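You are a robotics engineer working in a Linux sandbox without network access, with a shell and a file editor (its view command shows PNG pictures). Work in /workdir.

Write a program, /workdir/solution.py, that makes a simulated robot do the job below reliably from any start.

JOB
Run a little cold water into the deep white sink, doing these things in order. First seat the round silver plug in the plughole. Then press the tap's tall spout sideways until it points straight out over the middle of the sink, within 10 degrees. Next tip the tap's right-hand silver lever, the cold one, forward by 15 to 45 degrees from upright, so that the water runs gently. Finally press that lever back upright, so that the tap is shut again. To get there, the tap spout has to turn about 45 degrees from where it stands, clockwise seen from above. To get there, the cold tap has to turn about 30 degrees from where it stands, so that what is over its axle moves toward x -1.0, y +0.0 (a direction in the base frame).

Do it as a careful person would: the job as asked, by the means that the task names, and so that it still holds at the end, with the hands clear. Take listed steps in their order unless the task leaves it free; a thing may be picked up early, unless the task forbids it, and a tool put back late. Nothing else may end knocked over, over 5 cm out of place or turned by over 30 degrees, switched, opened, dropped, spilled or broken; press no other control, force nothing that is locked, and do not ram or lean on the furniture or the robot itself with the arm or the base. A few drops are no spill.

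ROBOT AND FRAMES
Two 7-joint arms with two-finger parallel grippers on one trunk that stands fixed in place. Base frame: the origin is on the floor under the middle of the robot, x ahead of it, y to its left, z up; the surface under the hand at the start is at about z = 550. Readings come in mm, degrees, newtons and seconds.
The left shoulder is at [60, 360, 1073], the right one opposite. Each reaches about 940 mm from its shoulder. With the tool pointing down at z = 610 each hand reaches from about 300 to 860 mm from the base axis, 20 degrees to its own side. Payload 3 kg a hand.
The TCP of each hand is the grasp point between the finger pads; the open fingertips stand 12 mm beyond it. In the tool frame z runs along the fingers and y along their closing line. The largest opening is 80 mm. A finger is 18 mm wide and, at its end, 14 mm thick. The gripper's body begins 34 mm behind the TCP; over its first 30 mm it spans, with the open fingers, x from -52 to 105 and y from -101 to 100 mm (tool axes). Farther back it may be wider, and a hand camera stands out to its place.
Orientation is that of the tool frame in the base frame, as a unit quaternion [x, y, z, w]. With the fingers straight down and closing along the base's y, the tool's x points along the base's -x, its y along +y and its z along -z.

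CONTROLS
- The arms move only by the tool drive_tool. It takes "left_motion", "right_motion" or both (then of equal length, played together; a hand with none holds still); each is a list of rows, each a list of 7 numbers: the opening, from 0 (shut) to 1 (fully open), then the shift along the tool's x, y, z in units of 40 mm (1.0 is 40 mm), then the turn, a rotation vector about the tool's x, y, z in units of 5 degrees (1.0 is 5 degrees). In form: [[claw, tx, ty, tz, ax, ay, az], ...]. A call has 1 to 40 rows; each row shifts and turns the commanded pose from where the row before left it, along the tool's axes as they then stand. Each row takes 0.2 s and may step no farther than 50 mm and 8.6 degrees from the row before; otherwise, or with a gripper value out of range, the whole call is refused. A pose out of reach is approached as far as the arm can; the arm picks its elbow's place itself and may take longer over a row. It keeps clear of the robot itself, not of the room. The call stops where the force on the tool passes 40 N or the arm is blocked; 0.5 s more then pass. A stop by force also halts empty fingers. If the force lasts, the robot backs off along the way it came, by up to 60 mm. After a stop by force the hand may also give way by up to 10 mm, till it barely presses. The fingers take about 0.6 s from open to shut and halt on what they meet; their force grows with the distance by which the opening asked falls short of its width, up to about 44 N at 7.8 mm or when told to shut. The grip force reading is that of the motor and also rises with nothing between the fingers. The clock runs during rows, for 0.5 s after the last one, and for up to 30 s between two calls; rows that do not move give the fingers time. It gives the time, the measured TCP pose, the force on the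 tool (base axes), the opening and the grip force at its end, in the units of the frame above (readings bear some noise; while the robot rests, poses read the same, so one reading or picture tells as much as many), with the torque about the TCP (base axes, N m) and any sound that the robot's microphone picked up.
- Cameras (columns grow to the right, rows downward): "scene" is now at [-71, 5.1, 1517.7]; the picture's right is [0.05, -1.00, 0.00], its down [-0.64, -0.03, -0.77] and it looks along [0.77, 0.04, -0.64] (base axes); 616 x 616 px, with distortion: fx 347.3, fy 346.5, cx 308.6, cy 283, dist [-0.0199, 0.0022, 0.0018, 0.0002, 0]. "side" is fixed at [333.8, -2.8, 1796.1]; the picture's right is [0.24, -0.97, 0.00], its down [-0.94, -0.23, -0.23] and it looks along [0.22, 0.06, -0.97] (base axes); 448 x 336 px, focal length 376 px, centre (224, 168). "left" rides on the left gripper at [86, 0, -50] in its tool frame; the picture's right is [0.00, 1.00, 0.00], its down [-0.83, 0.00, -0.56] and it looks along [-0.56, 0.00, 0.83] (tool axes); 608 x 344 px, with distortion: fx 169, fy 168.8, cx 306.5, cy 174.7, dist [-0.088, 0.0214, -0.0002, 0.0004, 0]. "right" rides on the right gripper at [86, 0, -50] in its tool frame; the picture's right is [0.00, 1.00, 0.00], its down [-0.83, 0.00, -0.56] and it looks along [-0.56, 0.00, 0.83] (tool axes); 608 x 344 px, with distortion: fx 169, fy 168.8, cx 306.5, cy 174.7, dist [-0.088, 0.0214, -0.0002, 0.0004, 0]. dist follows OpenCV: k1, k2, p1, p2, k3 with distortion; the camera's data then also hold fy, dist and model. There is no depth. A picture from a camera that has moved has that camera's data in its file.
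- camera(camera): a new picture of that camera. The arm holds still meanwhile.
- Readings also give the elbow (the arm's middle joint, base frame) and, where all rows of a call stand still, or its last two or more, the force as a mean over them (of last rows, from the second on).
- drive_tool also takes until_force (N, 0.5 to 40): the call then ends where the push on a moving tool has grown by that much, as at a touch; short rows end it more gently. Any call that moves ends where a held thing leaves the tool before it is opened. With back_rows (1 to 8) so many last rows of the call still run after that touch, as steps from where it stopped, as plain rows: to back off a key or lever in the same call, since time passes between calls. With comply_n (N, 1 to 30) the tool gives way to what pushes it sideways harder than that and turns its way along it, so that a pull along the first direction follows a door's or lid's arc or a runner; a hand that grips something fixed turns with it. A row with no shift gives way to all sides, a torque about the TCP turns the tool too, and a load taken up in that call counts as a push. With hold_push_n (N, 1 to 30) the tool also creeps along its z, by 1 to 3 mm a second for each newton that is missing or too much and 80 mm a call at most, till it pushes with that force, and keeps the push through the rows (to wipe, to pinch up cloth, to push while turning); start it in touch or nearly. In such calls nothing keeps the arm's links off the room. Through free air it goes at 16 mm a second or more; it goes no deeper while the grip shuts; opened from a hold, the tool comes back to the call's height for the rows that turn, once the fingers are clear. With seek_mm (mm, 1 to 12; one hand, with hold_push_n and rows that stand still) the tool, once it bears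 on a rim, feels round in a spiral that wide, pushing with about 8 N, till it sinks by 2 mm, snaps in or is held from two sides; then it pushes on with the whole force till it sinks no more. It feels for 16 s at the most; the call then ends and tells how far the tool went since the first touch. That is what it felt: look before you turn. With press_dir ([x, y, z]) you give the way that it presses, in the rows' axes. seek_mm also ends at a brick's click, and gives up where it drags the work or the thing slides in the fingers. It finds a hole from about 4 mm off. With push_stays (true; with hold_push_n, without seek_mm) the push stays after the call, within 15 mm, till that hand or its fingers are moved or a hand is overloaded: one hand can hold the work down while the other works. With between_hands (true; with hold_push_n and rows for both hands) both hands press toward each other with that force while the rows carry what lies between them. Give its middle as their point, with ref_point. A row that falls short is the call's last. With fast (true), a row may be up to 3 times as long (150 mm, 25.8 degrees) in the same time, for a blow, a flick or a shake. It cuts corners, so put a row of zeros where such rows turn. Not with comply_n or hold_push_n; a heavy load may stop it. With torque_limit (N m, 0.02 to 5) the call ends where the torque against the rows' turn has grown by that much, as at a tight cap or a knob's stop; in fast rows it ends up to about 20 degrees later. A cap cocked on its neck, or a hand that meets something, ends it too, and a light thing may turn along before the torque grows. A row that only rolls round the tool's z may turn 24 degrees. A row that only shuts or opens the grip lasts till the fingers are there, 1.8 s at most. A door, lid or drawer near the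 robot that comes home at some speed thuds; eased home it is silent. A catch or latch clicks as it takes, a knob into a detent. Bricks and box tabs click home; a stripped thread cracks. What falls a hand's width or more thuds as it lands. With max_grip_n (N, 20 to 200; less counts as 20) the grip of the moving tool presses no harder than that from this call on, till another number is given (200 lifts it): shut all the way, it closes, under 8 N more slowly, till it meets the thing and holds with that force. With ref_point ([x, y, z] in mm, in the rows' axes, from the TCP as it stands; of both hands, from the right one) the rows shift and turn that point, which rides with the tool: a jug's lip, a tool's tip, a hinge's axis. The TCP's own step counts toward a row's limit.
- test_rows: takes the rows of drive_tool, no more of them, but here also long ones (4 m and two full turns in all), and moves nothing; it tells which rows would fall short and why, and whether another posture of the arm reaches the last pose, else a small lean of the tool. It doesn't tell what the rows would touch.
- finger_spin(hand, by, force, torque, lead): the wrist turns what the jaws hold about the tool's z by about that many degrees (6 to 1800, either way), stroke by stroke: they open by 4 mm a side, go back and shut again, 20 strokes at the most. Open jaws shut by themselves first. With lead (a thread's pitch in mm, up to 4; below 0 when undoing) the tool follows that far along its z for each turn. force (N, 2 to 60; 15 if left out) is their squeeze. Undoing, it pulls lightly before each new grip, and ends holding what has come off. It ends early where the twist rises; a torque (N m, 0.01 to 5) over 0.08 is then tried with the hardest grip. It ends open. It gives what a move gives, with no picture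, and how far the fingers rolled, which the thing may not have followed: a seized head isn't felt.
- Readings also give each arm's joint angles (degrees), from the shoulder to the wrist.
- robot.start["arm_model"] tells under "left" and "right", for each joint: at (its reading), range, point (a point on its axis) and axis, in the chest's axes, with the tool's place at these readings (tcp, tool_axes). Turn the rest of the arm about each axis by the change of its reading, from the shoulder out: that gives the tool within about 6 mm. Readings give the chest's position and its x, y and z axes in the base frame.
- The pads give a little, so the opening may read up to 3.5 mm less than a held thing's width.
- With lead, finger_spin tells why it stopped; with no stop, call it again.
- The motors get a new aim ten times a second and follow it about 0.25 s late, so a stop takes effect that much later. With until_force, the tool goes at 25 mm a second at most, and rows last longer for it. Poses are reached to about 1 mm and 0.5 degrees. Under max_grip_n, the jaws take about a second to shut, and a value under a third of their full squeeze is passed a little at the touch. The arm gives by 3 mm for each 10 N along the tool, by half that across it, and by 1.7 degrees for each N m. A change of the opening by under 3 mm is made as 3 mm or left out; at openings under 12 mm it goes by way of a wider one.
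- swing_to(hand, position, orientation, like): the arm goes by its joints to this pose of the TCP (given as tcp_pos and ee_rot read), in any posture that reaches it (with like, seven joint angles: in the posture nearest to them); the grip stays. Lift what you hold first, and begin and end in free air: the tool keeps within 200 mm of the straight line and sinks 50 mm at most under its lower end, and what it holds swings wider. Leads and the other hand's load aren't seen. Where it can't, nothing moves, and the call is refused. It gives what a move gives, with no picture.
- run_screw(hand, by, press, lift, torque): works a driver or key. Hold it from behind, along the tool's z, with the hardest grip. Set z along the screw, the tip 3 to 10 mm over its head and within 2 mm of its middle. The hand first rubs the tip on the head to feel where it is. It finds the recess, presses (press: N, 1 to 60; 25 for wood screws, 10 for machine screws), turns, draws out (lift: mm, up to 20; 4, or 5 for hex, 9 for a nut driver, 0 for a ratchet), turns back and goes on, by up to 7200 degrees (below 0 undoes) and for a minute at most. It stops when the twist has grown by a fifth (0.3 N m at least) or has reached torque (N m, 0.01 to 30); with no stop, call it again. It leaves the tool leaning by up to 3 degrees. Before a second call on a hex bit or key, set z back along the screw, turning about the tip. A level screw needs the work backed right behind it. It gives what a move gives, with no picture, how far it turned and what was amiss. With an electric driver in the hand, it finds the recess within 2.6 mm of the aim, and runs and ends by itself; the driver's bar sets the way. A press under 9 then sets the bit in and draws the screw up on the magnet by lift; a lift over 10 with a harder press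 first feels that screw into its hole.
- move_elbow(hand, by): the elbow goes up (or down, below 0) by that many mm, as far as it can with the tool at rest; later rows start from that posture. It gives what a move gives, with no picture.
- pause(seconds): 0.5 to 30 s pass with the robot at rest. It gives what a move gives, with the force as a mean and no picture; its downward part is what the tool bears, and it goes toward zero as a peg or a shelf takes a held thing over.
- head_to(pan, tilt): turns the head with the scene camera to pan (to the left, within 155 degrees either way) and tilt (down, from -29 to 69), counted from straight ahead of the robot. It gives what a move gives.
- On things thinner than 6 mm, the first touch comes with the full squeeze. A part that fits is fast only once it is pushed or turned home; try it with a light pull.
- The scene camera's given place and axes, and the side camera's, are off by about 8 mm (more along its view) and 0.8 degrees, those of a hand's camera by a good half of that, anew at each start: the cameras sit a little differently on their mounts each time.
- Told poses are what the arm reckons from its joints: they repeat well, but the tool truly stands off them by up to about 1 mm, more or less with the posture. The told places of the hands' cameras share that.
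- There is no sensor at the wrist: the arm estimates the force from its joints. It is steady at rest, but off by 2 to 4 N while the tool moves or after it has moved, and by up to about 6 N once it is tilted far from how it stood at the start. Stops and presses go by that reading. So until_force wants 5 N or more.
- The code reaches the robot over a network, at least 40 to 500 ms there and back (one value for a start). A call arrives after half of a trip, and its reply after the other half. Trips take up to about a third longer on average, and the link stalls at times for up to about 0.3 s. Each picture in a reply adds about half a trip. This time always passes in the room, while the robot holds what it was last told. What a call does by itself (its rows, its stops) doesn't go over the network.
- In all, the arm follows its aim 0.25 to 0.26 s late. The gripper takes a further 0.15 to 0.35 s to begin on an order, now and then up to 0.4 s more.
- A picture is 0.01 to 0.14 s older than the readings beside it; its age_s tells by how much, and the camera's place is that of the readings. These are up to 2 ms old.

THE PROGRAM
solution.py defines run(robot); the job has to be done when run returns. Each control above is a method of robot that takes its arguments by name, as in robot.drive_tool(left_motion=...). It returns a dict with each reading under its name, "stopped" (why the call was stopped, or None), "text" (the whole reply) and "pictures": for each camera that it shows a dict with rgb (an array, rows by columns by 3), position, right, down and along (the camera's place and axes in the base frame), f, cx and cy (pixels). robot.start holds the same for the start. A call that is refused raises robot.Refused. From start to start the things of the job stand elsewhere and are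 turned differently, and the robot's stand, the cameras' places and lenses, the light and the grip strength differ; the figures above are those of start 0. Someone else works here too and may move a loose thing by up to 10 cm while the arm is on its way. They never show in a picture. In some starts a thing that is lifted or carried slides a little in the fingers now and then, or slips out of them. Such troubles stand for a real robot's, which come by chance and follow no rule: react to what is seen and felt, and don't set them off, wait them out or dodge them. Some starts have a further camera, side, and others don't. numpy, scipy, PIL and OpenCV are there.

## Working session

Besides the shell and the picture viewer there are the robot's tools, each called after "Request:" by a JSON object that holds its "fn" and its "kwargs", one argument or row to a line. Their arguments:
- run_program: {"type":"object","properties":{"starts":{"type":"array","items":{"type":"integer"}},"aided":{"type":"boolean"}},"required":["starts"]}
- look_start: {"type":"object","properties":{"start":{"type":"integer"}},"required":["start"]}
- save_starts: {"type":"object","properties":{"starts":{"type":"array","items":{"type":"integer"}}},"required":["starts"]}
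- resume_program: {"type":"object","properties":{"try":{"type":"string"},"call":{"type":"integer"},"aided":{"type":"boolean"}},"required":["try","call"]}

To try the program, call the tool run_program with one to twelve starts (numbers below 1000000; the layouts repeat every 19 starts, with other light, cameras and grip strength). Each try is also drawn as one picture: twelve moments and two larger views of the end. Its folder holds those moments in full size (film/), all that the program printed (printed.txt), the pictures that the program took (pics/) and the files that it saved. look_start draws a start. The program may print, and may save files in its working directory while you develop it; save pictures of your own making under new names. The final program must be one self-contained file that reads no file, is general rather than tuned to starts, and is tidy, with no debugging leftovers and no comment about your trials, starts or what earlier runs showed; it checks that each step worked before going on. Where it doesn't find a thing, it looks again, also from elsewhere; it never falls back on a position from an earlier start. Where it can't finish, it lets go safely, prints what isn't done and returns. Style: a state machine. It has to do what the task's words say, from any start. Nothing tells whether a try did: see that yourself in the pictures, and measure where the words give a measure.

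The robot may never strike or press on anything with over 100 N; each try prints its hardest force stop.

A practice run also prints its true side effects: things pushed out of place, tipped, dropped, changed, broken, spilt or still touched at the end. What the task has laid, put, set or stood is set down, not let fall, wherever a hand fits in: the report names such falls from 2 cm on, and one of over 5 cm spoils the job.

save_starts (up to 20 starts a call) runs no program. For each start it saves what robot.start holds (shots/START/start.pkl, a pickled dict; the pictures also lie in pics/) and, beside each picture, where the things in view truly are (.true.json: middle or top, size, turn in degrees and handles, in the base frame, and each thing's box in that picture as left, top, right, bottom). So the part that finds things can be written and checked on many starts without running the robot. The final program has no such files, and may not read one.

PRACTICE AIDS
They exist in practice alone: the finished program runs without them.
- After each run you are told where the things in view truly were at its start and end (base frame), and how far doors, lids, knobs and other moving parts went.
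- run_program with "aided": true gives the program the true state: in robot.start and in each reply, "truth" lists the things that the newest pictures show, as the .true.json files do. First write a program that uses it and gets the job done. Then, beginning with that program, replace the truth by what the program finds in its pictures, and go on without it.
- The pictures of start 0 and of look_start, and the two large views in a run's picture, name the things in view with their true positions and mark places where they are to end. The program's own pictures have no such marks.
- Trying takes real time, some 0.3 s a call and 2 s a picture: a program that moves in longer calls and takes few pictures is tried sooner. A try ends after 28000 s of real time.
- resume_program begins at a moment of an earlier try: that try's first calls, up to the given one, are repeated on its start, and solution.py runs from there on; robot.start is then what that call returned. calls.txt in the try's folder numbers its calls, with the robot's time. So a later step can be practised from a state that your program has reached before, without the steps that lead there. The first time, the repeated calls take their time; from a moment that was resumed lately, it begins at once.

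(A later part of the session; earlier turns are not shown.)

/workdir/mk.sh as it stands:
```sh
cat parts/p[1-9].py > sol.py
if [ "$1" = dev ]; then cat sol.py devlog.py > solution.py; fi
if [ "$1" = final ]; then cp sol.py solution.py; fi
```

```bash
cd /workdir && cat parts/p2.py
```

```text
# ---------------------------------------------------------------- the things of the job

FLOOR_Z, RIM_Z, LEDGE_FRONT = 550.0, 860.0, 205.0
SINK_OUTLINE = joined(
    *(line([-230, y, RIM_Z], [170, y, RIM_Z], 14) for y in (-279, -270, 272, 280)),
    *(line([220, y, RIM_Z], [310, y, RIM_Z], 6) for y in (-276, 276)),
    *(line([x, -240, RIM_Z], [x, 240, RIM_Z], 16) for x in (-265, 208, 319)))
DRAIN_EDGES = joined(circle(20.5, FLOOR_Z + 1, 24), circle(30.5, FLOOR_Z + 1, 24))
DRAIN_RING, DRAIN_SURROUND = circle(25.5, FLOOR_Z + 1, 16)[0], circle(54, FLOOR_Z, 16)[0]
LEDGE, BASIN = (np.array([260.0, 180.0, RIM_Z]), (48, 96)), (np.array([-32.0, 0.0, FLOOR_Z]), (192, 228))

# The plug is a hollow cap with a knob. Toppled, it leans on the knob or stands on it, and shows a black dot inside.
Plug = namedtuple('Plug', 'score foot tilt heading')
PLUG_WIDTH, CAP_HEIGHT, KNOB_WIDTH, KNOB_HEIGHT, TOPPLED_HEIGHT = 68.0, 11.0, 20.0, 23.0, 27.0
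UPRIGHT, LEANING, UPSIDE_DOWN = 0.0, 140.0, 180.0
# Its rim, knob and neck as they show to a camera that looks along x; when it is held, the fingers hide its far side.
PLUG_OUTLINE = joined(circle(34, 3, 36), circle(8.8, 26, 16), circle(5.8, 5, 6, (110, 270)))
HELD_PLUG_OUTLINE = joined(circle(34, 3, 24, (85, 283)), circle(8.8, 26, 16), circle(5.8, 5, 6, (110, 270)))
UNDERSIDE_OUTLINE = joined(circle(33.5, 2, 32), circle(5.3, 10.5, 8))
DOT, DOT_SURROUND = circle(1.5, 10.5, 6)[0], circle(12, 10.5, 6)[0]

TAP_PLACE = np.array([272.0, 0.0, 0.0])
ARCH_RADIUS, ARCH_Z, NOZZLE_Z, SPOUT_RADIUS = 95.0, 1111.0, 1062.0, 11.5
AXLE_Z, LEVER_RADIUS = 910.0, 6.0
BLUE_CAP = np.array([0.0, -71.0, AXLE_Z])
COLD_LEVER = line([0, -68, 24], [0, -75.2, 78], 14)

# The least scores at which a fit counts as having found its thing.
PADS_SEEN, SINK_SEEN, DRAIN_SEEN, SPOUT_SEEN, LEVER_SEEN = 2.0, 0.3, 0.45, 0.15, 0.15
PLUG_SEEN, HELD_PLUG_SEEN = 0.36, 0.25


def spout_line():
    """Points and tangents of the spout's centre line, from the tap's axis, as it points straight out."""
    a = np.radians(np.linspace(0, 180, 25))[:, None]
    arch = ARCH_Z * Z + ARCH_RADIUS * ((np.cos(a) - 1) * X + np.sin(a) * Z), np.cos(a) * Z - np.sin(a) * X
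    out = -2 * ARCH_RADIUS * X
    return joined(line(960 * Z, (ARCH_Z - 12) * Z, 12), arch, line(out + (ARCH_Z - 12) * Z, out + NOZZLE_Z * Z, 4))


SPOUT = spout_line()


def level(places):
    """The first two numbers of each place as a level shift, ready to be added to a curve."""
    return places[:, None, :2] @ np.eye(2, 3)


def drain_score(view, shifts):
    dark_ring = view.darkness(DRAIN_RING + shifts, DRAIN_SURROUND + shifts)
    return (dark_ring + view.edges(DRAIN_EDGES[0] + shifts, DRAIN_EDGES[1]).mean(1)) / 2


def fit_drain(view, near, span, step):
    """Fits the plughole's x and y."""
    return search(lambda places: drain_score(view, level(places)), near, span, step, keep=5)


def fit_sink(views, near, span, step):
    """Fits the sink's x, y and yaw."""
    def score(places):
        spin, shifts = turn(Z, -places[:, 2]), level(places)
        points, tangents = SINK_OUTLINE[0] @ spin + shifts, SINK_OUTLINE[1] @ spin
        return np.mean([0.7 * v.edges(points, tangents).mean(1) + 0.3 * drain_score(v, shifts) for v in views], 0)

    return search(score, near, span, step, keep=2)


def fit_plug(view, near, span, step, tilt=UPRIGHT, outline=PLUG_OUTLINE, drain=None):
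    """Fits the plug at one of its tilts, but not on an open drain that is given."""
    sight = np.subtract(near, view.eye)
    heading = np.degrees(np.arctan2(sight[1], sight[0]))

    def score(places):
        spin, feet = turn(Y, -tilt) @ turn(Z, -places[:, 3]), places[:, None, :3]
        points, tangents = outline if tilt == UPRIGHT else UNDERSIDE_OUTLINE
        values = view.edges(points @ spin + feet, tangents @ spin).mean(1)
        if tilt != UPRIGHT:
            values = 0.72 * values + 0.18 * view.darkness(DOT @ spin + feet, DOT_SURROUND @ spin + feet)
        if drain is not None:
            values[np.linalg.norm(places[:, :2] - drain, axis=1) < 30] = -1
        return values

    place, best = search(score, [*near, heading], [*span, 168 * (tilt == LEANING)], [step, step, step, 24], keep=5)
    return Plug(best, place[:3], tilt, place[3])


def find_resting_plug(view, regions, step):
    """The plug, lying any way up in one of some regions (middle and reach of a surface), or None."""
    drain, score = fit_drain(view, [0, 0], 24, 2)
    fits = [fit_plug(view, middle + TOPPLED_HEIGHT * (tilt != UPRIGHT) * Z, [*reach, 0], step, tilt,
                     drain=drain if score > DRAIN_SEEN else None)
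            for middle, reach in regions for tilt in (UPRIGHT, LEANING, UPSIDE_DOWN)]
    best = max(fits, key=lambda plug: plug.score)
    return best if best.score > PLUG_SEEN else None


def fit_spout(views, near, span, step):
    """Fits the x and y of the tap's axis, and the spout's angle anticlockwise from straight out."""
    def score(places):
        spin = turn(Z, -places[:, 2])
        points, tangents = SPOUT[0] @ spin + level(places), SPOUT[1] @ spin
        return np.mean([view.tube_edges(points, tangents, SPOUT_RADIUS).mean(1) for view in views], 0)

    return search(score, near, span, step, keep=3)


def find_tap_by_cap(view, near):
    """The tap's place by the blue cap on the cold lever's hub, or None."""
    shifts = np.array(list(itertools.product(range(-24, 25), range(-30, 31), [0])))
    red, green, blue = view.sample(view.tone, near + BLUE_CAP + shifts[None])[0].T
    blueness = blue - np.maximum(red, green)
    weights = np.maximum(blueness - (blueness.max() + np.median(blueness)) / 2, 0)
    if blueness.max() - np.median(blueness) < 1.5 or not 40 < np.count_nonzero(weights) < 600:
        return None
    return near + weights @ shifts / weights.sum()


def fit_lever(view, tap):
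    """Fits the cold lever's forward lean."""
    def score(leans):
        spin = turn(Y, leans[:, 0])
        return view.tube_edges(COLD_LEVER[0] @ spin + tap + AXLE_Z * Z, COLD_LEVER[1] @ spin, LEVER_RADIUS).mean(1)

    return search(score, [40.0], 48, 1, keep=3)
```

```bash
cd /workdir && cat parts/p3.py
```

```text
# ---------------------------------------------------------------- keeping clear

class Room:
    """What the arms have to keep clear of."""

    BOXES = np.array([
        [[-290, -285, 500], [-264, 285, RIM_Z]],        # the sink's front
        [[-290, 268, 500], [220, 285, RIM_Z]],          # its left side
        [[-290, -285, 500], [220, -268, RIM_Z]],        # its right side
        [[202, -280, 500], [322, 280, RIM_Z]],          # its back and ledge
        [[500, -2000, 0], [600, 2000, 3000]],           # the wall
        [[25, -2000, 0], [500, -297, 912]],             # the worktop
        [[60, -700, 900], [250, -355, 1025]],           # the mangle's board
        [[240, -760, 900], [375, -325, 1172]],          # the mangle
        [[105, 285, 1370], [500, 1200, 1470]],          # the airer
        [[200, 400, 1170], [420, 1200, 1440]],          # its towels
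        [[280, -630, 1490], [500, -380, 1800]]])        # the peg hanger
    TAPER = 20.0                                        # how far the basin closes in from its rim to its floor

    def __init__(self):
        self.tap = TAP_PLACE
        self.spout = None

    def tap_balls(self):
        """Centres and radii of balls that wrap the tap; the spout is left out while its angle is None."""
        parts = [(line(870 * Z, 940 * Z, 8)[0], 23), (line(950 * Z, ARCH_Z * Z, 16)[0], 13),
                 (line([0, -64, AXLE_Z], [0, 64, AXLE_Z], 12)[0], 12),
                 *((line([0, 66 * side, 920], [0, 76 * side, 990], 10)[0], 7) for side in (-1, 1))]
        if self.spout is not None:
            parts.append((SPOUT[0] @ turn(Z, -self.spout), 14))
        return joined(*((points + self.tap, np.full(len(points), radius)) for points, radius in parts))

    def clearance(self, centres, radii):
        """The least gap between some balls and the room."""
        outside = np.maximum(self.BOXES[:, 0] - centres[:, None], centres[:, None] - self.BOXES[:, 1])
        taper = np.interp(centres[:, 2], [FLOOR_Z, RIM_Z], [self.TAPER, 0])
        to_boxes = np.linalg.norm(np.maximum(outside, 0), axis=2).min(1) - taper
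        tap_centres, tap_radii = self.tap_balls()
        to_tap = (np.linalg.norm(centres[:, None] - tap_centres, axis=2) - tap_radii).min(1)
        return float((np.minimum(to_boxes, to_tap) - radii).min())


class Arm:
    """An arm's kinematics and bulk, in the base frame."""

    HAND_BALLS = [*(([0, y, z], 34) for y in (-70, -35, 0, 35, 70) for z in (-66, -90)),
                  ([86, 0, -55], 26), ([50, 0, -80], 22),
                  ([0, 0, -119], 52), ([0, 0, -157], 50), ([0, 0, -207], 56), ([0, 0, -249], 48)]
    LEAST_BEND = 34.0

    def __init__(self, start, side):
        model, chest = start['arm_model'][side], np.asarray(start['chest position'])
        self.at, self.range = np.array(model['at']), np.array(model['range'], float)
        self.points, self.axes = np.array(model['point']) + chest, unit(model['axis'])
        self.tcp = np.array(model['tcp']) + chest
        self.tool = Rotation.from_matrix(np.transpose(model['tool_axes'])).as_matrix()
        self.range[3, 0] = self.LEAST_BEND
        self.forearm_side = 1 if side == 'right' else -1

    def forward(self, joints):
        """The tool's position and axes, and a point on each joint's axis with its direction."""
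        spins = Rotation.from_rotvec(self.axes * (joints - self.at)[:, None], degrees=True).as_matrix()
        spin, shift, points, axes = np.eye(3), np.zeros(3), [], []
        for point, axis, own in zip(self.points, self.axes, spins):
            points.append(spin @ point + shift)
            axes.append(spin @ axis)
            spin = spin @ own
            shift = points[-1] - spin @ point
        return spin @ self.tcp + shift, spin @ self.tool, np.array(points), np.array(axes)

    def solve(self, joints, position, axes):
        """The nearest joint angles that give a pose, or None."""
        for _ in range(25):
            tcp, tool, points, directions = self.forward(joints)
            error = np.append((position - tcp) / 300, Rotation.from_matrix(axes @ tool.T).as_rotvec())
            if np.abs(error).max() < 2e-3:
                return joints
            jacobian = np.hstack([np.cross(directions, tcp - points) / 300, directions]).T
            change = jacobian.T @ np.linalg.solve(jacobian @ jacobian.T + 1e-3 * np.eye(6), error)
            joints = joints + np.degrees(change)
        return None

    def slack(self, joints):
        """How far the joints stay from the ends of their ranges."""
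        return float(np.minimum(joints - self.range[:, 0], self.range[:, 1] - joints).min())

    def balls(self, joints):
        """Centres and radii of balls that wrap the arm and the hand, all but its fingers."""
        tcp, tool, points, axes = self.forward(joints)
        elbow, wrist = points[3], points[5]
        back, aside = axes[4] * np.sign(axes[4] @ (elbow - wrist)), self.forearm_side * axes[5]
        forearm = ((0, 0, 56), (0, 80, 52), (84, 80, 45), (134, 65, 45), (184, 35, 50), (244, 0, 56), (314, 0, 58), (384, 0, 60))
        balls = [(points[2], 62), (elbow + 45 * axes[3], 62), (elbow - 45 * axes[3], 62),
                 *((wrist + along * back + out * aside, radius) for along, out, radius in forearm),
                 *((tcp + tool @ place, radius) for place, radius in self.HAND_BALLS)]
        return tuple(np.array(part) for part in zip(*balls))


def steps(start, poses, stride, twist):
    """The poses that lead from start through poses, at most stride mm and twist degrees apart."""
    for end in poses:
        spin = turn_between(start[1], end[1])
        count = max(1, int(np.ceil(max(distance(start[0], end[0]) / stride, np.linalg.norm(spin) / twist))))
        for part in np.arange(1, count + 1) / count:
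            yield (start[0] + part * (end[0] - start[0]),
                   start[1] @ Rotation.from_rotvec(part * spin, degrees=True).as_matrix())
        start = end


# ---------------------------------------------------------------- the robot

class Rig:
    """The robot, commanded and read in the sink's frame. A pose is a pair of position and tool axes."""

    LEAST_GAP = 5.0

    def __init__(self, robot, room):
        self.robot, self.room, self.readings = robot, room, robot.start
        self.origin, self.axes = np.zeros(3), np.eye(3)
        self.arms = {side: Arm(robot.start, side) for side in HANDS}
        self.claw = dict.fromkeys(HANDS, 1.0)
        self.camera_offsets = {}

    def set_frame(self, x, y, yaw):
        self.origin, self.axes = np.array([x, y, 0.0]), turn(Z, yaw)

    def pose(self, side):
        position = np.asarray(self.readings[f'{side}_tcp_pos'], float)
        axes = Rotation.from_quat(self.readings[f'{side}_ee_rot']).as_matrix()
        return (position - self.origin) @ self.axes, self.axes.T @ axes

    def opening(self, side):
        return self.readings[f'{side}_opening']

    def picture(self, camera):
        return self.robot.camera(camera=camera)['pictures'][camera]

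    def view(self, camera, picture=None):
        """A new picture of a camera, or the given one. The first with open fingers calibrates a hand's."""
        picture = picture or self.picture(camera)
        eye = (np.asarray(picture['position']) - self.origin) @ self.axes
        axes = self.axes.T @ np.column_stack([picture['right'], picture['down'], picture['along']])
        if camera in HANDS:
            position, tool = self.pose(camera)
            if camera not in self.camera_offsets and self.opening(camera) > 79:
                offset, score = fit_camera_offset(View(picture, (eye - position) @ tool, tool.T @ axes))
                if score > PADS_SEEN:
                    self.camera_offsets[camera] = offset
            eye = eye + tool @ self.camera_offsets.get(camera, np.zeros(3))
        return View(picture, eye, axes)

    def gap_of_hand(self, pose):
        places, radii = (np.array(part) for part in zip(*Arm.HAND_BALLS))
        return self.room.clearance(pose[0] + places @ pose[1].T, radii)

    def gap_at(self, side, joints):
        """The gap between arm and room. A joint near the end of its range counts as a narrow gap, too."""
        arm = self.arms[side]
        centres, radii = arm.balls(joints)
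        return min(self.room.clearance((centres - self.origin) @ self.axes, radii), self.LEAST_GAP + arm.slack(joints))

    def gap_along(self, side, poses):
        """The least gap between arm and room on the way through poses; -inf where there is no way."""
        joints = np.array(self.readings[f'{side}_joint angles'], float)
        leaving, least = self.gap_at(side, joints) - 2, np.inf
        for position, axes in steps(self.pose(side), poses, 25, 6):
            joints = self.arms[side].solve(joints, self.origin + self.axes @ position, self.axes @ axes)
            if joints is None:
                return -np.inf
            gap = self.gap_at(side, joints)
            if gap < leaving or gap > 40:
                leaving, least = np.inf, min(least, gap)
            if least < self.LEAST_GAP:
                return -np.inf
        return least

    def drive(self, side, poses, stride, **options):
        """Drives a hand through poses, if the arm has room for it. Tells whether it was stopped."""
        if self.gap_along(side, poses) < self.LEAST_GAP:
            raise Trouble(f'the {side} arm has no clear way')
        rows, last = [], self.pose(side)
        for pose in steps(last, poses, stride, 7):
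            shift, spin = (pose[0] - last[0]) @ last[1], turn_between(last[1], pose[1])
            rows.append([self.claw[side], *(shift / 40).tolist(), *(spin / 5).tolist()])
            last = pose
        for first in range(0, len(rows), 40):
            self.readings = self.robot.drive_tool(**{f'{side}_motion': rows[first:first + 40]}, **options)
            if self.readings['stopped']:
                return True
        return False

    def move(self, side, *poses, stride=35, **options):
        """Moves a hand through free air and makes sure that it arrives."""
        for way, near_enough in ((poses, 2.5), (poses[-1:], 5.0)):
            if self.drive(side, way, stride, **options):
                raise Trouble(f'the {side} hand was stopped on its way')
            position, axes = self.pose(side)
            miss = max(distance(position, poses[-1][0]), 2 * np.linalg.norm(turn_between(axes, poses[-1][1])))
            if miss < near_enough:
                return
            if miss > 25:
                break
        raise Trouble(f'the {side} hand fell short of its aim')

    def set_claw(self, side, claw):
        self.claw[side] = claw
        self.readings = self.robot.drive_tool(**{f'{side}_motion': [[claw, 0, 0, 0, 0, 0, 0]] * 3})

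    def turn_head(self, pan, tilt):
        self.readings = self.robot.head_to(pan=pan, tilt=tilt)
```

```bash
cd /workdir && cat parts/p4.py
```

```text
# ---------------------------------------------------------------- the hands' poses

RESTS = {'left': (np.array([-60.0, 300.0, 1100.0]), DOWN), 'right': (np.array([-50.0, -330.0, 1250.0]), DOWN)}
PLUG_LOOKS = ([140, 170, 1020], [-80, 0, 930], [-40, 60, 800], [120, 60, 1000], [-40, -60, 800])
# The hand's yaw and tilt at the plug, the plainest first.
GRASPS = sorted(itertools.product((*range(-160, 161, 20), -178, 178), (0, 8, 16, 21, 25)), key=lambda g: abs(g[0]) / 6 + g[1])
KNOB_CLAW, HOVER, OPEN_FINGERTIP = 0.6, 55.0, np.array([0.0, 47.0, 12.0])

FINGER_TO_SPOUT = 25.5
LEVER_AXES = tool_axes(turn(Z, 62) @ turn(Y, 43) @ X, -X)
# Places of the TCP at the cold lever: behind the axle and above it.
BEHIND_LEVER, LEVER_OPEN, LEVER_SHUT = np.array([[40.0, 77.0], [-16.0, 66.0], [-22.0, 68.0]])


def in_basin(position):
    return position[0] < LEDGE_FRONT and position[2] < RIM_Z


def way_between(start, goal):
    """Poses from start to goal. A way that touches the basin keeps to its middle, and turns the hand there."""
    def middle(pose):
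        low, high = ([-60, -60, FLOOR_Z + 125], [30, 60, RIM_Z]) if in_basin(pose[0]) else ([-60, -90, 935], [70, 90, 1000])
        return np.clip(pose[0], low, high), pose[1]

    close = distance(start[0], goal[0]) < 30 and np.linalg.norm(turn_between(start[1], goal[1])) < 5
    if close or not (in_basin(start[0]) or in_basin(goal[0])):
        return [goal]
    return [middle(start), middle(goal), goal]


def above(pose, height=HOVER):
    return pose[0] + height * Z, pose[1]


def grasp_axes(yaw, tilt):
    """Fingers down, tilted away from their camera, the hand turned about the vertical."""
    return turn(Z, yaw) @ turn(Y, -tilt) @ DOWN


def knob_grasps(plug):
    """Pairs of poses: the fingers round an upright plug's knob, and the same at the plughole."""
    for yaw, tilt in GRASPS:
        knob = (KNOB_HEIGHT + tilt / 10) * Z
        for seat_yaw in dict.fromkeys((yaw, 0, 90 * np.sign(yaw))):
            yield (plug.foot + knob, grasp_axes(yaw, tilt)), (FLOOR_Z * Z + knob, grasp_axes(seat_yaw, tilt))


def rim_grasps(plug):
    """Pairs of poses: the fingers across a toppled plug, and amid the basin, having turned it 70 degrees upward."""
    headings = [plug.heading] if plug.tilt == LEANING else [0, 90, 180, 270]
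    for heading, (flip, tilt, last_tilt) in itertools.product(headings, ((180, 24, -46), (0, -44, 26), (180, 14, -56))):
        rim = plug.foot + 2 * turn(Z, heading) @ turn(Y, plug.tilt) @ Z
        axes = grasp_axes(heading + flip, tilt)
        for last_axes in (grasp_axes(yaw, last_tilt) for yaw in (0, 90, -90, -140, 140)):
            place = BASIN[0] + 100 * last_axes[:, 2] * [1, 1, 0] + PLUG_WIDTH / 2 * Z
            yield (rim - 4 * axes[:, 2], axes), (place, last_axes)


def drags(plug):
    """Pairs of poses: the tip of one open finger on the plug, and having drawn it toward the basin's middle."""
    inward = (BASIN[0] + [-10, 60 * np.sign(plug.foot[1]), 0] - plug.foot) * [1, 1, 0]
    radius, height = (26, CAP_HEIGHT) if plug.tilt == UPRIGHT else (8, -5)
    for (yaw, tilt), finger, mask in itertools.product(GRASPS, (1, -1), (X + Y, X, Y)):
        axes = grasp_axes(yaw, tilt)
        position = plug.foot + radius * unit(inward * mask) + (height + tilt / 7) * Z - axes @ (OPEN_FINGERTIP * [1, finger, 1])
        yield (position, axes), (position + inward * min(1, 130 / np.linalg.norm(inward)), axes)


def spout_pose(tap, angle, aside, back=0.0):
    """Fingers square to the arch's outer bend, so far aside of it (to the left) and back from it."""
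    spin = turn(Z, angle)
    outward, left = spin @ turn(Y, 50) @ -X, spin @ Y
    middle = tap + ARCH_Z * Z - ARCH_RADIUS * spin @ X
    return middle + (ARCH_RADIUS + back) * outward + aside * left, tool_axes(-outward, left)


def lever_pose(tap, place, back=0.0):
    """Fingers from above on the right, at a place in the cold lever's plane or so far back from it."""
    return tap + [place[0], -74, AXLE_Z + place[1]] - back * LEVER_AXES[:, 2], LEVER_AXES


# ---------------------------------------------------------------- the job

class Job:
    """The state machine. Each state is a method that does one step, checks it and names the next state."""

    TRIES = 12

    def __init__(self, robot):
        self.room = Room()
        self.rig = Rig(robot, self.room)
        self.start_pictures = robot.start['pictures']
        self.drain = np.array([0.0, 0.0, FLOOR_Z + 1])
        self.hand, self.plug_looks = 'left', itertools.cycle(PLUG_LOOKS)
        self.plug = self.hold = self.goal = None
        self.lean, self.press_force = 0.0, 12.0
        self.undone = ['seat the plug', 'turn the spout', 'open the cold tap', 'shut the cold tap']
        self.after_trouble = {
            self.survey: self.survey,
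            self.make_room: self.make_room,
            self.find_plug: self.find_plug,
            self.approach_plug: self.find_plug,
            self.drag_plug: self.find_plug,
            self.turn_plug_over: self.find_plug,
            self.grasp_plug: self.find_plug,
            self.carry_plug: self.carry_plug,
            self.seat_plug: self.carry_plug,
            self.check_plug: self.find_plug,
            self.clear_basin: self.clear_basin,
            self.turn_spout: self.turn_spout,
            self.open_tap: self.open_tap,
            self.shut_tap: self.shut_tap}

    def run(self):
        state, visits = self.survey, Counter()
        while state and visits[state] < self.TRIES:
            visits[state] += 1
            try:
                state = state()
            except (Trouble, self.rig.robot.Refused) as trouble:
                print(f'{state.__name__}: {trouble}')
                state = self.after_trouble[state]
        self.leave()
        print('Not done: ' + ', '.join(self.undone) if self.undone else 'The job is done.')

    def tick_off(self, step, remark):
        if step in self.undone:
            self.undone.remove(step)
        print(remark)

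    # ---- finding the sink

    def survey(self):
        rig = self.rig
        pictures, self.start_pictures = self.start_pictures, {}
        if not pictures:
            pan, tilt = rig.readings['head pan, tilt']
            rig.turn_head(pan=-20 if pan > 0 else 20, tilt=35 if tilt > 45 else 55)
            pictures = {camera: rig.picture(camera) for camera in ('scene', *HANDS)}
        rig.set_frame(0, 0, 0)
        scene = rig.view('scene', pictures['scene'])
        drain, _ = fit_drain(scene, [550, 0], [350, 400], 5)
        rough, score = fit_sink([scene], [*drain, 0], [8, 8, 40], [8, 8, 1])
        if score < SINK_SEEN:
            raise Trouble('the sink is not in sight')
        sink, score = fit_sink([rig.view(side, pictures[side]) for side in HANDS], rough, [48, 48, 3], [4, 4, 1])
        rig.set_frame(*(sink if score > SINK_SEEN else rough))
        views = [rig.view(side, pictures[side]) for side in HANDS]
        (_, _, self.room.spout), _ = fit_spout(views, [*TAP_PLACE[:2], 0], [6, 6, 90], [3, 3, 2])
        self.plug = find_resting_plug(views[0], [LEDGE], 3)
        return self.make_room

    def make_room(self):
        """Takes the right hand out of the left one's way, and the left one down from under the airer."""
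        rig = self.rig
        rig.move('right', RESTS['right'])
        position, axes = rig.pose('left')
        rig.move('left', (np.array([min(position[0], 140), min(position[1], 190), 1080]), axes))
        return self.approach_plug if self.plug else self.find_plug

    # ---- the plug

    def move_hand(self, pose):
        self.rig.move(self.hand, *way_between(self.rig.pose(self.hand), pose))

    def raise_hand(self):
        """Lifts the hand straight up off the ledge or the sink's floor, if it is down there."""
        position, axes = self.rig.pose(self.hand)
        missing = (FLOOR_Z if in_basin(position) else RIM_Z) + KNOB_HEIGHT + HOVER - position[2]
        if missing > 5:
            self.rig.move(self.hand, (position + missing * Z, axes), stride=15)

    def rest_hand(self):
        if distance(self.rig.pose(self.hand)[0], RESTS[self.hand][0]) > 30:
            self.raise_hand()
            self.move_hand(RESTS[self.hand])

    def change_hand(self, side):
        if side != self.hand:
            self.rest_hand()
            self.hand = side

    def holds(self, width):
        return self.rig.claw[self.hand] == 0 and abs(self.rig.opening(self.hand) - width) < 5

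    def let_go(self):
        """Opens the fingers; what they hold is set down first."""
        rig, (position, axes) = self.rig, self.rig.pose(self.hand)
        if self.holds(KNOB_WIDTH) or self.holds(PLUG_WIDTH):
            below = RIM_Z if position[0] > LEDGE_FRONT else FLOOR_Z
            rig.drive(self.hand, [(np.append(position[:2], below + 14), axes)], 3, until_force=8)
        if rig.claw[self.hand] < 1:
            rig.set_claw(self.hand, 1.0)

    def find_plug(self):
        self.let_go()
        self.change_hand('left')
        self.raise_hand()
        for look in itertools.islice(self.plug_looks, len(PLUG_LOOKS)):
            self.move_hand((np.array(look, float), DOWN))
            self.plug = find_resting_plug(self.rig.view(self.hand), (LEDGE, BASIN), 3)
            if self.plug:
                return self.approach_plug
        raise Trouble('the plug is not in sight')

    def choose(self, options):
        """The first of some pairs of poses that leaves an arm ample room, else the roomiest. Gives hand and number."""
        rig, best_gap, best = self.rig, Rig.LEAST_GAP, None
        for side, (number, (hold, goal)) in itertools.product(HANDS, enumerate(options)):
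            if best_gap < 15 and rig.gap_of_hand(hold) > best_gap + 2:
                gap = rig.gap_along(side, [*way_between(rig.pose(side), above(hold)), hold, above(hold),
                                           *way_between(above(hold), above(goal)), goal, above(goal),
                                           *way_between(above(goal), (np.array(PLUG_LOOKS[1], float), DOWN))])
                if gap > best_gap + 2:
                    best_gap, best = gap, (side, number)
        return best

    def approach_plug(self):
        """Picks a way to take hold of the plug, hovers over it so, and looks again from there."""
        rig, seen = self.rig, self.plug
        first = (self.grasp_plug, knob_grasps) if seen.tilt == UPRIGHT else (self.turn_plug_over, rim_grasps)
        for state, options in (first, (self.drag_plug, drags)):
            choice = self.choose(options(seen))
            if choice:
                break
        else:
            raise Trouble('no hand has room at the plug')
        side, number = choice
        self.change_hand(side)
        rig.claw[side] = KNOB_CLAW if state == self.grasp_plug else 1.0
        self.move_hand(above(list(options(seen))[number][0]))
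        surface = np.append(seen.foot[:2], FLOOR_Z if in_basin(seen.foot) else RIM_Z)
        self.plug = plug = find_resting_plug(rig.view(side), [(surface, (24, 24))], 1.5)
        if not plug:
            raise Trouble('the plug is not where it was seen')
        swung = plug.tilt == LEANING and np.cos(np.radians(plug.heading - seen.heading)) < 0.9
        if plug.tilt != seen.tilt or swung:
            return self.approach_plug
        self.hold, self.goal = list(options(plug))[number]
        return state

    def close_on_plug(self, width):
        self.rig.move(self.hand, above(self.hold, 30), self.hold, stride=5, until_force=12)
        self.rig.set_claw(self.hand, 0)
        if not self.holds(width):
            raise Trouble('the fingers missed the plug')

    def touch_down(self, pose):
        """Lowers the hand till it bears on something near a pose. Gives the pose at which it did."""
        if not self.rig.drive(self.hand, [above(pose, -12)], 1.5, until_force=7):
            raise Trouble('the hand felt nothing below it')
        return self.rig.pose(self.hand)

    def drag_plug(self):
        print('The plug lies too near a wall; drawing it into the open.')
        self.rig.move(self.hand, above(self.hold, 25), stride=15)
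        pressed = above(self.touch_down(self.hold), -3)
        self.rig.drive(self.hand, [pressed, (pressed[0] + self.goal[0] - self.hold[0], pressed[1])], 8)
        return self.find_plug

    def turn_plug_over(self):
        print('The plug has toppled; turning it over.')
        self.close_on_plug(PLUG_WIDTH)
        self.raise_hand()
        self.move_hand(above(self.goal))
        self.rig.move(self.hand, above(self.goal, 12), stride=15)
        self.touch_down(self.goal)
        self.rig.set_claw(self.hand, 1.0)
        return self.find_plug

    def grasp_plug(self):
        self.close_on_plug(KNOB_WIDTH)
        return self.carry_plug

    def carry_plug(self):
        rig, axes = self.rig, self.goal[1]
        self.raise_hand()
        if self.holds(KNOB_WIDTH):
            self.move_hand((self.drain + 124 * Z, axes))
        if not self.holds(KNOB_WIDTH):
            print('The plug has left the fingers.')
            return self.find_plug
        view, tcp = rig.view(self.hand), rig.pose(self.hand)[0]
        drain, score = fit_drain(view, self.drain[:2], 30, 2)
        if score < DRAIN_SEEN:
            raise Trouble('the plughole is not in sight')
        self.drain = np.append(drain, self.drain[2])
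        held = fit_plug(view, tcp - KNOB_HEIGHT * Z, [8, 8, 6], 1, outline=HELD_PLUG_OUTLINE)
        self.goal = self.drain + (tcp - held.foot if held.score > HELD_PLUG_SEEN else KNOB_HEIGHT * Z), axes
        return self.seat_plug

    def seat_plug(self):
        self.rig.move(self.hand, above(self.goal, 14), stride=15)
        if not self.holds(KNOB_WIDTH):
            return self.carry_plug
        touch = self.touch_down(self.goal)
        self.rig.drive(self.hand, [above(touch, -10), above(touch, -1)], 1.25)
        self.rig.set_claw(self.hand, KNOB_CLAW)
        return self.check_plug

    def check_plug(self):
        self.raise_hand()
        self.plug = fit_plug(self.rig.view(self.hand), self.drain, [30, 30, 0], 1)
        if self.plug.score < PLUG_SEEN:
            raise Trouble('the plug is not in sight')
        off = distance(self.plug.foot, self.drain)
        if off > 6:
            print(f'The plug lies {off:.0f} mm off the plughole.')
            return self.approach_plug
        self.tick_off('seat the plug', f'The plug is seated, {off:.1f} mm from the middle.')
        return self.clear_basin

    def clear_basin(self):
        self.rest_hand()
        return self.turn_spout

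    # ---- the spout

    def look_at_spout(self):
        rig, room = self.rig, self.room
        for aside, back in ((-55, 120), (-90, 150), (-20, 160)):
            rig.move('right', spout_pose(room.tap, np.clip(room.spout, -15, 60), aside, back))
            (_, _, angle), score = fit_spout([rig.view('right')], [*room.tap[:2], 0], [6, 6, 90], [3, 3, 1.5])
            if score > SPOUT_SEEN:
                room.spout = angle
                return angle
        raise Trouble('the spout is not in sight')

    def turn_spout(self):
        rig, room = self.rig, self.room
        rig.claw['right'] = 0
        angle = self.look_at_spout()
        if abs(angle) < 5:
            self.tick_off('turn the spout', f'The spout points out over the sink, {angle:.0f} degrees off.')
            return self.open_tap
        side = -np.sign(angle)
        rig.move('right', spout_pose(room.tap, angle, 55 * side, 60), spout_pose(room.tap, angle, 55 * side), stride=20)
        sweep = np.linspace(angle, 0, int(abs(angle) / 3) + 2)
        room.spout = None
        try:
            rig.drive('right', [spout_pose(room.tap, a, FINGER_TO_SPOUT * side) for a in sweep], 4.2)
        finally:
            position = rig.pose('right')[0]
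            room.spout = min(sweep, key=lambda a: distance(spout_pose(room.tap, a, FINGER_TO_SPOUT * side)[0], position))
        rig.move('right', spout_pose(room.tap, room.spout, 55 * side), spout_pose(room.tap, room.spout, 55 * side, 60), stride=20)
        return self.turn_spout

    # ---- the cold lever

    def way_round_spout(self):
        return self.room.tap + [-150, -170, 1230], spout_pose(self.room.tap, 25, 0)[1]

    def at_lever(self):
        return self.rig.pose('right')[0][2] < ARCH_Z

    def leave_lever(self):
        """Draws the right hand back along its fingers, if they are beside the lever."""
        position, axes = self.rig.pose('right')
        depth = (position - lever_pose(self.room.tap, LEVER_SHUT, 55)[0])[1] / LEVER_AXES[1, 2]
        if self.at_lever() and depth > 15:
            self.rig.move('right', (position - depth * axes[:, 2], axes), stride=12)

    def look_at_lever(self):
        rig, room = self.rig, self.room
        self.leave_lever()
        if not self.at_lever():
            rig.move('right', self.way_round_spout(), lever_pose(room.tap, (0, 68), 130))
        for x, back in ((20, 60), (-10, 60), (40, 90)):
            rig.move('right', lever_pose(room.tap, (x, 68), back), stride=20)
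            view = rig.view('right')
            tap = find_tap_by_cap(view, room.tap)
            if tap is not None:
                (lean,), score = fit_lever(view, tap)
                if score > LEVER_SEEN:
                    room.tap, self.lean = tap, lean
                    return lean
        raise Trouble('the cold lever is not in sight')

    def open_tap(self):
        rig = self.rig
        lean = self.look_at_lever()
        if lean > 20:
            if lean <= 45:
                self.tick_off('open the cold tap', f'The cold lever leans forward by {lean:.0f} degrees.')
            return self.shut_tap
        tap = self.room.tap
        rig.move('right', lever_pose(tap, BEHIND_LEVER, 50), lever_pose(tap, BEHIND_LEVER), stride=8)
        rig.drive('right', [lever_pose(tap, LEVER_OPEN)], 3)
        position, axes = rig.pose('right')
        rig.drive('right', [(position + 12 * X, axes)], 6)
        return self.open_tap

    def shut_tap(self):
        rig, tap = self.rig, self.room.tap
        self.leave_lever()
        lean = np.radians(max(self.lean, 5))
        before = -85 * np.sin(lean) - 36, 70 * np.cos(lean)
        rig.move('right', lever_pose(tap, before, 55), stride=20)
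        rig.move('right', lever_pose(tap, before), stride=6)
        rig.drive('right', [lever_pose(tap, LEVER_SHUT - [12, 0])], 3)
        felt_stop = rig.drive('right', [lever_pose(tap, LEVER_SHUT + [14, 0])], 0.8, until_force=self.press_force)
        position, axes = rig.pose('right')
        home = felt_stop and position[0] - tap[0] > LEVER_SHUT[0] - 4
        rig.drive('right', [(position - 15 * X, axes)], 6)
        lean = self.look_at_lever()
        if not home or lean > 4:
            self.press_force = min(self.press_force + 8, 32)
            raise Trouble(f'the lever still leans by {lean:.0f} degrees')
        self.tick_off('shut the cold tap', 'The cold lever is upright again.')
        return None

    # ---- the end

    def leave(self):
        """Sets down what is still held and takes the hand that worked last clear."""
        try:
            if 'seat the plug' in self.undone:
                self.let_go()
                if self.rig.pose(self.hand)[0][2] < RIM_Z + 200:
                    self.rest_hand()
            elif self.at_lever():
                self.leave_lever()
                self.rig.move('right', lever_pose(self.room.tap, (0, 68), 130), self.way_round_spout())
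        except (Trouble, self.rig.robot.Refused) as trouble:
            print(f'leave: {trouble}')


def run(robot):
    Job(robot).run()
```

```bash
cd /workdir && ls && cat devlog.py && cat h_drop2.py && cat ot.py && cat fake2.py
```

```text
devlog.py
fake.py
fake2.py
fmap.py
fmap2.py
fmap3.py
fmap4.py
h_drop.py
h_drop2.py
kin_dev.py
lib_dev.py
mk.sh
mont.py
my
old_dev_solution.py
ot.py
padfit.py
parts
parts_v1
pics
plan_dev.py
runs
shots
sol.py
solution.py
start0
t1.py
t2.py
t3.py
t4.py
t5.py
t6.py
t7.py
t8.py
t9.py
tab.py
tp.py
tp2.py
vis_dev.py


# ---- development logging
import pickle as _pk, builtins as _b
def _log(*a):
    with open('dev.txt','a') as f: _b.print(*a,file=f)
def print(*a):
    _log(*a); _b.print(*a)
_recs=[]
def _r(x):
    return np.round(np.asarray(x,float),1).tolist()
def _wrapfit(name):
    f=globals()[name]
    def g(*a,**k):
        o=f(*a,**k)
        if name in('fit_plug','fit_drain') and __import__('inspect').stack()[1].function in('find_resting_plug','<listcomp>') and (name=='fit_drain' or o.score<.3): return o
        _log('   ',name,(round(o.score,2),_r(o.foot),o.tilt,round(o.heading)) if isinstance(o,Plug) else (_r(o[0]),round(o[1],2)) if isinstance(o,tuple) else (None if o is None else _r(o))); return o
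    globals()[name]=g
for _n in [n for n in list(globals()) if n.startswith('fit_') or n.startswith('find_')]: _wrapfit(_n)
_drive=Rig.drive
def _d(self,side,poses,stride,**o):
    g=self.gap_along(side,poses); s=_drive(self,side,poses,stride,**o); L=self.readings
    _log('  ',side[0],'to',_r(poses[-1][0]),'at',_r(self.pose(side)[0]),'gap',_r(g),'t',L['time_s'],'F',L[side+'_wrist_force'],'op',L[side+'_opening'],'q',np.round(L[side+'_joint angles']).astype(int).tolist(),o or '',('STOP '+L['stopped'][:90]) if s else '',[k+':'+str(L[k]) for k in L if any(w in k for w in('sound','hear','click','thud'))] or '')
    return s
Rig.drive=_d
_view=Rig.view
def _v(self,camera,picture=None):
    tr=None
    if picture is None:
        rep=self.robot.camera(camera=camera); picture=rep['pictures'][camera]; tr=rep.get('truth')
    v=_view(self,camera,picture)
    import inspect
    rec=dict(tag=inspect.stack()[1].function,cam=camera,pic=picture,eye=v.eye,axes=v.axes,origin=self.origin,frame=self.axes,truth=tr,pose=self.pose(camera) if camera in HANDS else None)
    _recs.append(1); _pk.dump(rec,open(f'v{len(_recs):02d}_{rec["tag"]}.pkl','wb'))
    if tr: _log('    TRUTH',len(_recs),[(t['name'],t['now'] if 'now' in t else _r((np.array(t.get('centre',t.get('top')))-self.origin)@self.axes),t.get('tilt','')) for t in tr if t['name'] in('plug','tap spout','cold tap','deep sink plug hole')])
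    return v
Rig.view=_v
def run(robot):
    j=Job(robot); rig=j.rig; rng=np.random.default_rng(int(robot.start['pictures']['scene']['rgb'].astype(int).sum()))
    j.survey(); j.make_room()
    def truth():
        for c in('left','right','scene'):
            t=[t for t in robot.camera(camera=c)['truth'] if t['name']=='plug']
            if t: return t[0]
    def fetch(st):
        for k in range(10):
            try: st=st()
            except Trouble as e:
                _log(st.__name__,e)
                if 'no hand' in str(e) or 'not in sight' in str(e): return False
                st=j.after_trouble[st]
            if st==j.carry_plug: return True
    st=j.grasp_plug
    for k in range(7):
        try:
            if not fetch(st): break
            if j.hand=='right' or abs(j.seat_axes[2,2]+1)>1e-3 or j.seat_axes[1,1]<.9:
                st=j.carry_plug()
                if st!=j.seat_plug: continue
                j.seat_plug(); j.check_plug(); j.change_hand('left')
                if not fetch(j.grasp_plug): break
            j.raise_hand(); lift=[55,15][k%2 if rng.random()<2 else 0] if 0 else [55,15][int(rng.integers(2))]
            x=rng.uniform(178,208); y=185
            j.move_hand((np.array([x,y,938.]),j.seat_axes)); rig.move('left',(np.array([x,y,883.+lift]),j.seat_axes))
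            rig.set_claw('left',.6); rig.readings=robot.pause(seconds=3)
            j.move_hand((np.array([-60,0,930.]),DOWN)); t=truth(); p=(np.array(t['centre'])-rig.origin)@rig.axes
            print('drop',lift,round(x),p.round(),'tilt',t['tilt'])
            if t['tilt']>15:
                rig.view('left'); q=np.clip(p[:2],[-90,-120],[80,110])
                j.move_hand((np.append(q,FLOOR_Z+110),DOWN)); rig.view('left'); return
            st=j.find_plug
        except Trouble as e:
            print(e); return
import sys,pickle,glob,json,time,numpy as np,cv2
sys.path.insert(0,'parts')
from vis_dev import hole
from mont import mont
from scipy.spatial.transform import Rotation
def start(i): return pickle.load(open(f'shots/{i}/start.pkl','rb'))
def pose(s,h): return np.array(s[h+'_tcp_pos'],float),Rotation.from_quat(s[h+'_ee_rot']).as_matrix()
def mkview(M,s,cam,off=None,H=(0,0,0)):
    p=s['pictures'][cam]; eye=np.array(p['position'],float)
    if off is not None: eye=eye+pose(s,cam)[1]@off
    return M.View(p,eye-[H[0],H[1],0],np.column_stack([p['right'],p['down'],p['along']]))
def snapd(run,n): return pickle.load(open(glob.glob(f'runs/{run:03d}_*/snap_{n:02d}_*')[0],'rb'))
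def draw(v,pts,crop=None,k=3,col=(255,0,0),im=None):
    im=cv2.resize((v.tone**2).clip(0,255).astype(np.uint8),None,fx=k,fy=k,interpolation=cv2.INTER_CUBIC)
    c,r=v.pixels(np.asarray(pts,float))
    for a,b in zip(c.ravel(),r.ravel()): cv2.circle(im,(int((a+.5)*k),int((b+.5)*k)),1,col,-1)
    if crop:
        a,b=int(np.median(c)*k),int(np.median(r)*k); im=np.pad(im,((crop*4,)*2,(crop*4,)*2,(0,0)))[b+3*crop:b+5*crop,a+3*crop:a+5*crop]
    return im
def recs(pat,tag):
    import sol as M
    for f in sorted(glob.glob(f'runs/{pat}/v*_{tag}.pkl')):
        r=pickle.load(open(f,'rb')); r['f']=f; r['v']=M.View(r['pic'],r['eye'],r['axes'])
        r['T']={t['name']:dict(t,p=(np.array(t.get('centre',t.get('top')))-r['origin'])@r['frame']) for t in r['truth'] or []}
        yield r
from fake import Fake,hole,np,time,M
from sol import *
import sys
M.print=lambda *a:None
def plan(i,plug):
    f=Fake(i); f.H=H=hole(i); j=Job(f); j.rig.set_frame(H[0],H[1],0); j.room.spout=45.; j.make_room(); j.move_hand((np.array([-80.,0,930]),DOWN))
    j.plug=plug; j.rig.view=lambda *a:None; M.find_resting_plug=lambda *a:plug
    try: st=j.approach_plug()
    except Trouble as e: return '.' if 'no hand' in str(e) else 'X'
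    c=st.__name__[0]; return c if j.hand=='left' else c.upper()
if __name__=='__main__':
  for i in map(int,sys.argv[1:]):
    print('stand',hole(i)); worst=0
    for x in(148,100,30,-60,-140,-190,-213):
        row=''
        for y in(217,175,100,30,-130,-217):
            for P in [Plug(1,np.array([x,y,550.]),0,0),Plug(1,np.array([x,y,577.]),180.,0)]+[Plug(1,np.array([x,y,577.]),140.,h) for h in(0,70,180,250)]:
                t=time.time(); row+=plan(i,P); worst=max(worst,time.time()-t)
            row+='  '
        print(f'{x:5d}',row,flush=True)
    print('worst',worst)
```

```bash
cd /workdir && sh mk.sh dev && python -c "import solution" && ls runs | tail -3
```

```text
013_start34
013_start35
013_start36
```

Request:
{"fn": "run_program", "kwargs": {
  "starts": [37,38,39],
  "aided": true
}}

```text
start 37: the program ran to its end; ended at 85 s after 41 calls; force stops 0; side effects: none; picture: runs/014_start37/film.png
truly, at the start (base frame, mm): plug middle [784.0, 270.0, 873.0], turned -90.0 degrees; deep sink plug hole top [515.0, 50.0, 550.0], turned -90.0 degrees; tap spout middle [732.0, -5.0, 1130.0], turned to 45.0 degrees (shut 0.0, open 60.0); cold tap middle [787.0, -14.0, 931.0], turned to -0.0 degrees (shut 0.0, open 85.0); hot tap middle [787.0, 114.0, 931.0], turned to 0.0 degrees (shut 0.0, open 85.0)
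truly, at the end (base frame, mm): plug middle [513.0, 50.0, 564.0], turned -90.0 degrees; deep sink plug hole top [515.0, 50.0, 550.0], turned -90.0 degrees; tap spout middle [709.0, 48.0, 1130.0], turned to 1.1 degrees (shut 0.0, open 60.0); cold tap middle [787.0, -14.0, 931.0], turned to -0.0 degrees (shut 0.0, open 85.0); heated airer switch middle [627.0, 380.0, 1416.0], turned to -10.0 degrees (shut -10.0, open 10.0); mangle pressure screw middle [820.0, -480.0, 1201.0], turned to 0.0 degrees (shut 0.0, open 270.0); hot tap middle [787.0, 114.0, 931.0], turned to 0.0 degrees (shut 0.0, open 85.0); mangle roller yoke middle [820.0, -480.0, 1092.0], slid to 0.0 (shut 0.0, open 4.0); mangle top roller middle [820.0, -480.0, 1052.0], turned to 0.0 degrees (shut 0.0, open 360.0)
truly, parts that move: tap spout turns from 0 (shut) to 60 (open) degrees: 45 at the start, 1.1 to 45 on the way, 1.1 at the end; cold tap turns from 0 (shut) to 85 (open) degrees: -0 at the start, -0 to 31.1 on the way, -0 at the end; hot tap turns from 0 (shut) to 85 (open) degrees: 0 at the start, 0 to 0 on the way, 0 at the end; mangle pressure screw turns from 0 (shut) to 270 (open) degrees: 0 at the start, 0 to 0 on the way, 0 at the end; mangle roller yoke slides from 0 (shut) to 4 (open) mm: 0 at the start, 0 to 0 on the way, 0 at the end; mangle top roller turns from 0 (shut) to 360 (open) degrees: 0 at the start, 0 to 0 on the way, 0 at the end; heated airer switch turns from -10 (shut) to 10 (open) degrees: -10 at the start, -10 to -10 on the way, -10 at the end; mangle crank turns from 0 (shut) to 360 (open) degrees: -0 at the start, -0 to -0 on the way, -0 at the end
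The plug is seated, 1.0 mm from the middle.
The spout points out over the sink, 1 degrees off.
The cold lever leans forward by 31 degrees.
The cold lever is upright again.
The job is done.

start 38: the program ran to its end; ended at 92 s after 41 calls; force stops 0; side effects: none; picture: runs/014_start38/film.png
truly, at the start (base frame, mm): plug middle [734.0, 220.0, 873.0], turned -90.0 degrees; deep sink plug hole top [465.0, 0.0, 550.0], turned -90.0 degrees; tap spout middle [682.0, -55.0, 1130.0], turned to 45.0 degrees (shut 0.0, open 60.0); cold tap middle [737.0, -64.0, 931.0], turned to -0.0 degrees (shut 0.0, open 85.0); hot tap middle [737.0, 63.0, 931.0], turned to 0.0 degrees (shut 0.0, open 85.0); hand towel middle [830.0, 561.0, 1312.0], its own corners [[821.0, 696.0, 1179.0], [815.0, 418.0, 1195.0], [848.0, 433.0, 1184.0], [835.0, 701.0, 1201.0]], 7% lying open
truly, at the end (base frame, mm): plug middle [466.0, -3.0, 564.0], turned -85.0 degrees; deep sink plug hole top [465.0, 0.0, 550.0], turned -90.0 degrees; tap spout middle [659.0, -1.0, 1130.0], turned to 0.4 degrees (shut 0.0, open 60.0); cold tap middle [737.0, -64.0, 931.0], turned to -0.0 degrees (shut 0.0, open 85.0); heated airer switch middle [577.0, 330.0, 1416.0], turned to -10.0 degrees (shut -10.0, open 10.0); mangle pressure screw middle [770.0, -530.0, 1201.0], turned to 0.0 degrees (shut 0.0, open 270.0); hot tap middle [737.0, 63.0, 931.0], turned to 0.0 degrees (shut 0.0, open 85.0); mangle roller yoke middle [770.0, -530.0, 1092.0], slid to 0.0 (shut 0.0, open 4.0); mangle top roller middle [770.0, -530.0, 1052.0], turned to 0.0 degrees (shut 0.0, open 360.0)
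truly, parts that move: tap spout turns from 0 (shut) to 60 (open) degrees: 45 at the start, 0.4 to 45 on the way, 0.4 at the end; cold tap turns from 0 (shut) to 85 (open) degrees: -0 at the start, -0 to 32.5 on the way, -0 at the end; hot tap turns from 0 (shut) to 85 (open) degrees: 0 at the start, 0 to 0 on the way, 0 at the end; mangle pressure screw turns from 0 (shut) to 270 (open) degrees: 0 at the start, 0 to 0 on the way, 0 at the end; mangle roller yoke slides from 0 (shut) to 4 (open) mm: 0 at the start, 0 to 0 on the way, 0 at the end; mangle top roller turns from 0 (shut) to 360 (open) degrees: 0 at the start, 0 to 0 on the way, 0 at the end; carousel peg turns from 0 (shut) to 17 (open) degrees: -0 at the start, -0 to -0 on the way, -0 at the end; heated airer switch turns from -10 (shut) to 10 (open) degrees: -10 at the start, -10 to -10 on the way, -10 at the end
The plug is seated, 1.7 mm from the middle.
The spout points out over the sink, 0 degrees off.
The cold lever leans forward by 32 degrees.
The cold lever is upright again.
The job is done.

start 39: the program ran to its end; ended at 98 s after 47 calls; force stops 0; side effects: none; picture: runs/014_start39/film.png
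truly, at the start (base frame, mm): plug middle [834.0, 120.0, 873.0], turned -90.0 degrees; deep sink plug hole top [565.0, -100.0, 550.0], turned -90.0 degrees; tap spout middle [782.0, -155.0, 1130.0], turned to 45.0 degrees (shut 0.0, open 60.0); cold tap middle [837.0, -164.0, 931.0], turned to -0.0 degrees (shut 0.0, open 85.0)
truly, at the end (base frame, mm): plug middle [565.0, -102.0, 564.0], turned -86.0 degrees; deep sink plug hole top [565.0, -100.0, 550.0], turned -90.0 degrees; tap spout middle [759.0, -103.0, 1130.0], turned to 1.9 degrees (shut 0.0, open 60.0); cold tap middle [837.0, -164.0, 931.0], turned to -0.0 degrees (shut 0.0, open 85.0); heated airer switch middle [677.0, 230.0, 1416.0], turned to -10.0 degrees (shut -10.0, open 10.0); mangle pressure screw middle [870.0, -630.0, 1201.0], turned to 0.0 degrees (shut 0.0, open 270.0); hot tap middle [837.0, -36.0, 931.0], turned to 0.0 degrees (shut 0.0, open 85.0); mangle roller yoke middle [870.0, -630.0, 1092.0], slid to 0.0 (shut 0.0, open 4.0); mangle top roller middle [870.0, -630.0, 1052.0], turned to 0.0 degrees (shut 0.0, open 360.0); carousel peg middle [920.0, -497.0, 1545.0], turned to -0.0 degrees (shut 0.0, open 17.0)
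truly, parts that move: tap spout turns from 0 (shut) to 60 (open) degrees: 45 at the start, 1.9 to 45 on the way, 1.9 at the end; cold tap turns from 0 (shut) to 85 (open) degrees: -0 at the start, -0 to 29.9 on the way, -0 at the end; mangle pressure screw turns from 0 (shut) to 270 (open) degrees: 0 at the start, 0 to 0 on the way, 0 at the end; mangle roller yoke slides from 0 (shut) to 4 (open) mm: 0 at the start, 0 to 0 on the way, 0 at the end; hot tap turns from 0 (shut) to 85 (open) degrees: 0 at the start, 0 to 0 on the way, 0 at the end; carousel peg turns from 0 (shut) to 17 (open) degrees: -0 at the start, -0 to -0 on the way, -0 at the end; carousel peg turns from 0 (shut) to 17 (open) degrees: -0 at the start, -0 to -0 on the way, -0 at the end; mangle top roller turns from 0 (shut) to 360 (open) degrees: 0 at the start, 0 to 0 on the way, 0 at the end
approach_plug: the plug is not where it was seen
The plug is seated, 2.0 mm from the middle.
The spout points out over the sink, 2 degrees off.
The cold lever leans forward by 30 degrees.
The cold lever is upright again.
The job is done.
```

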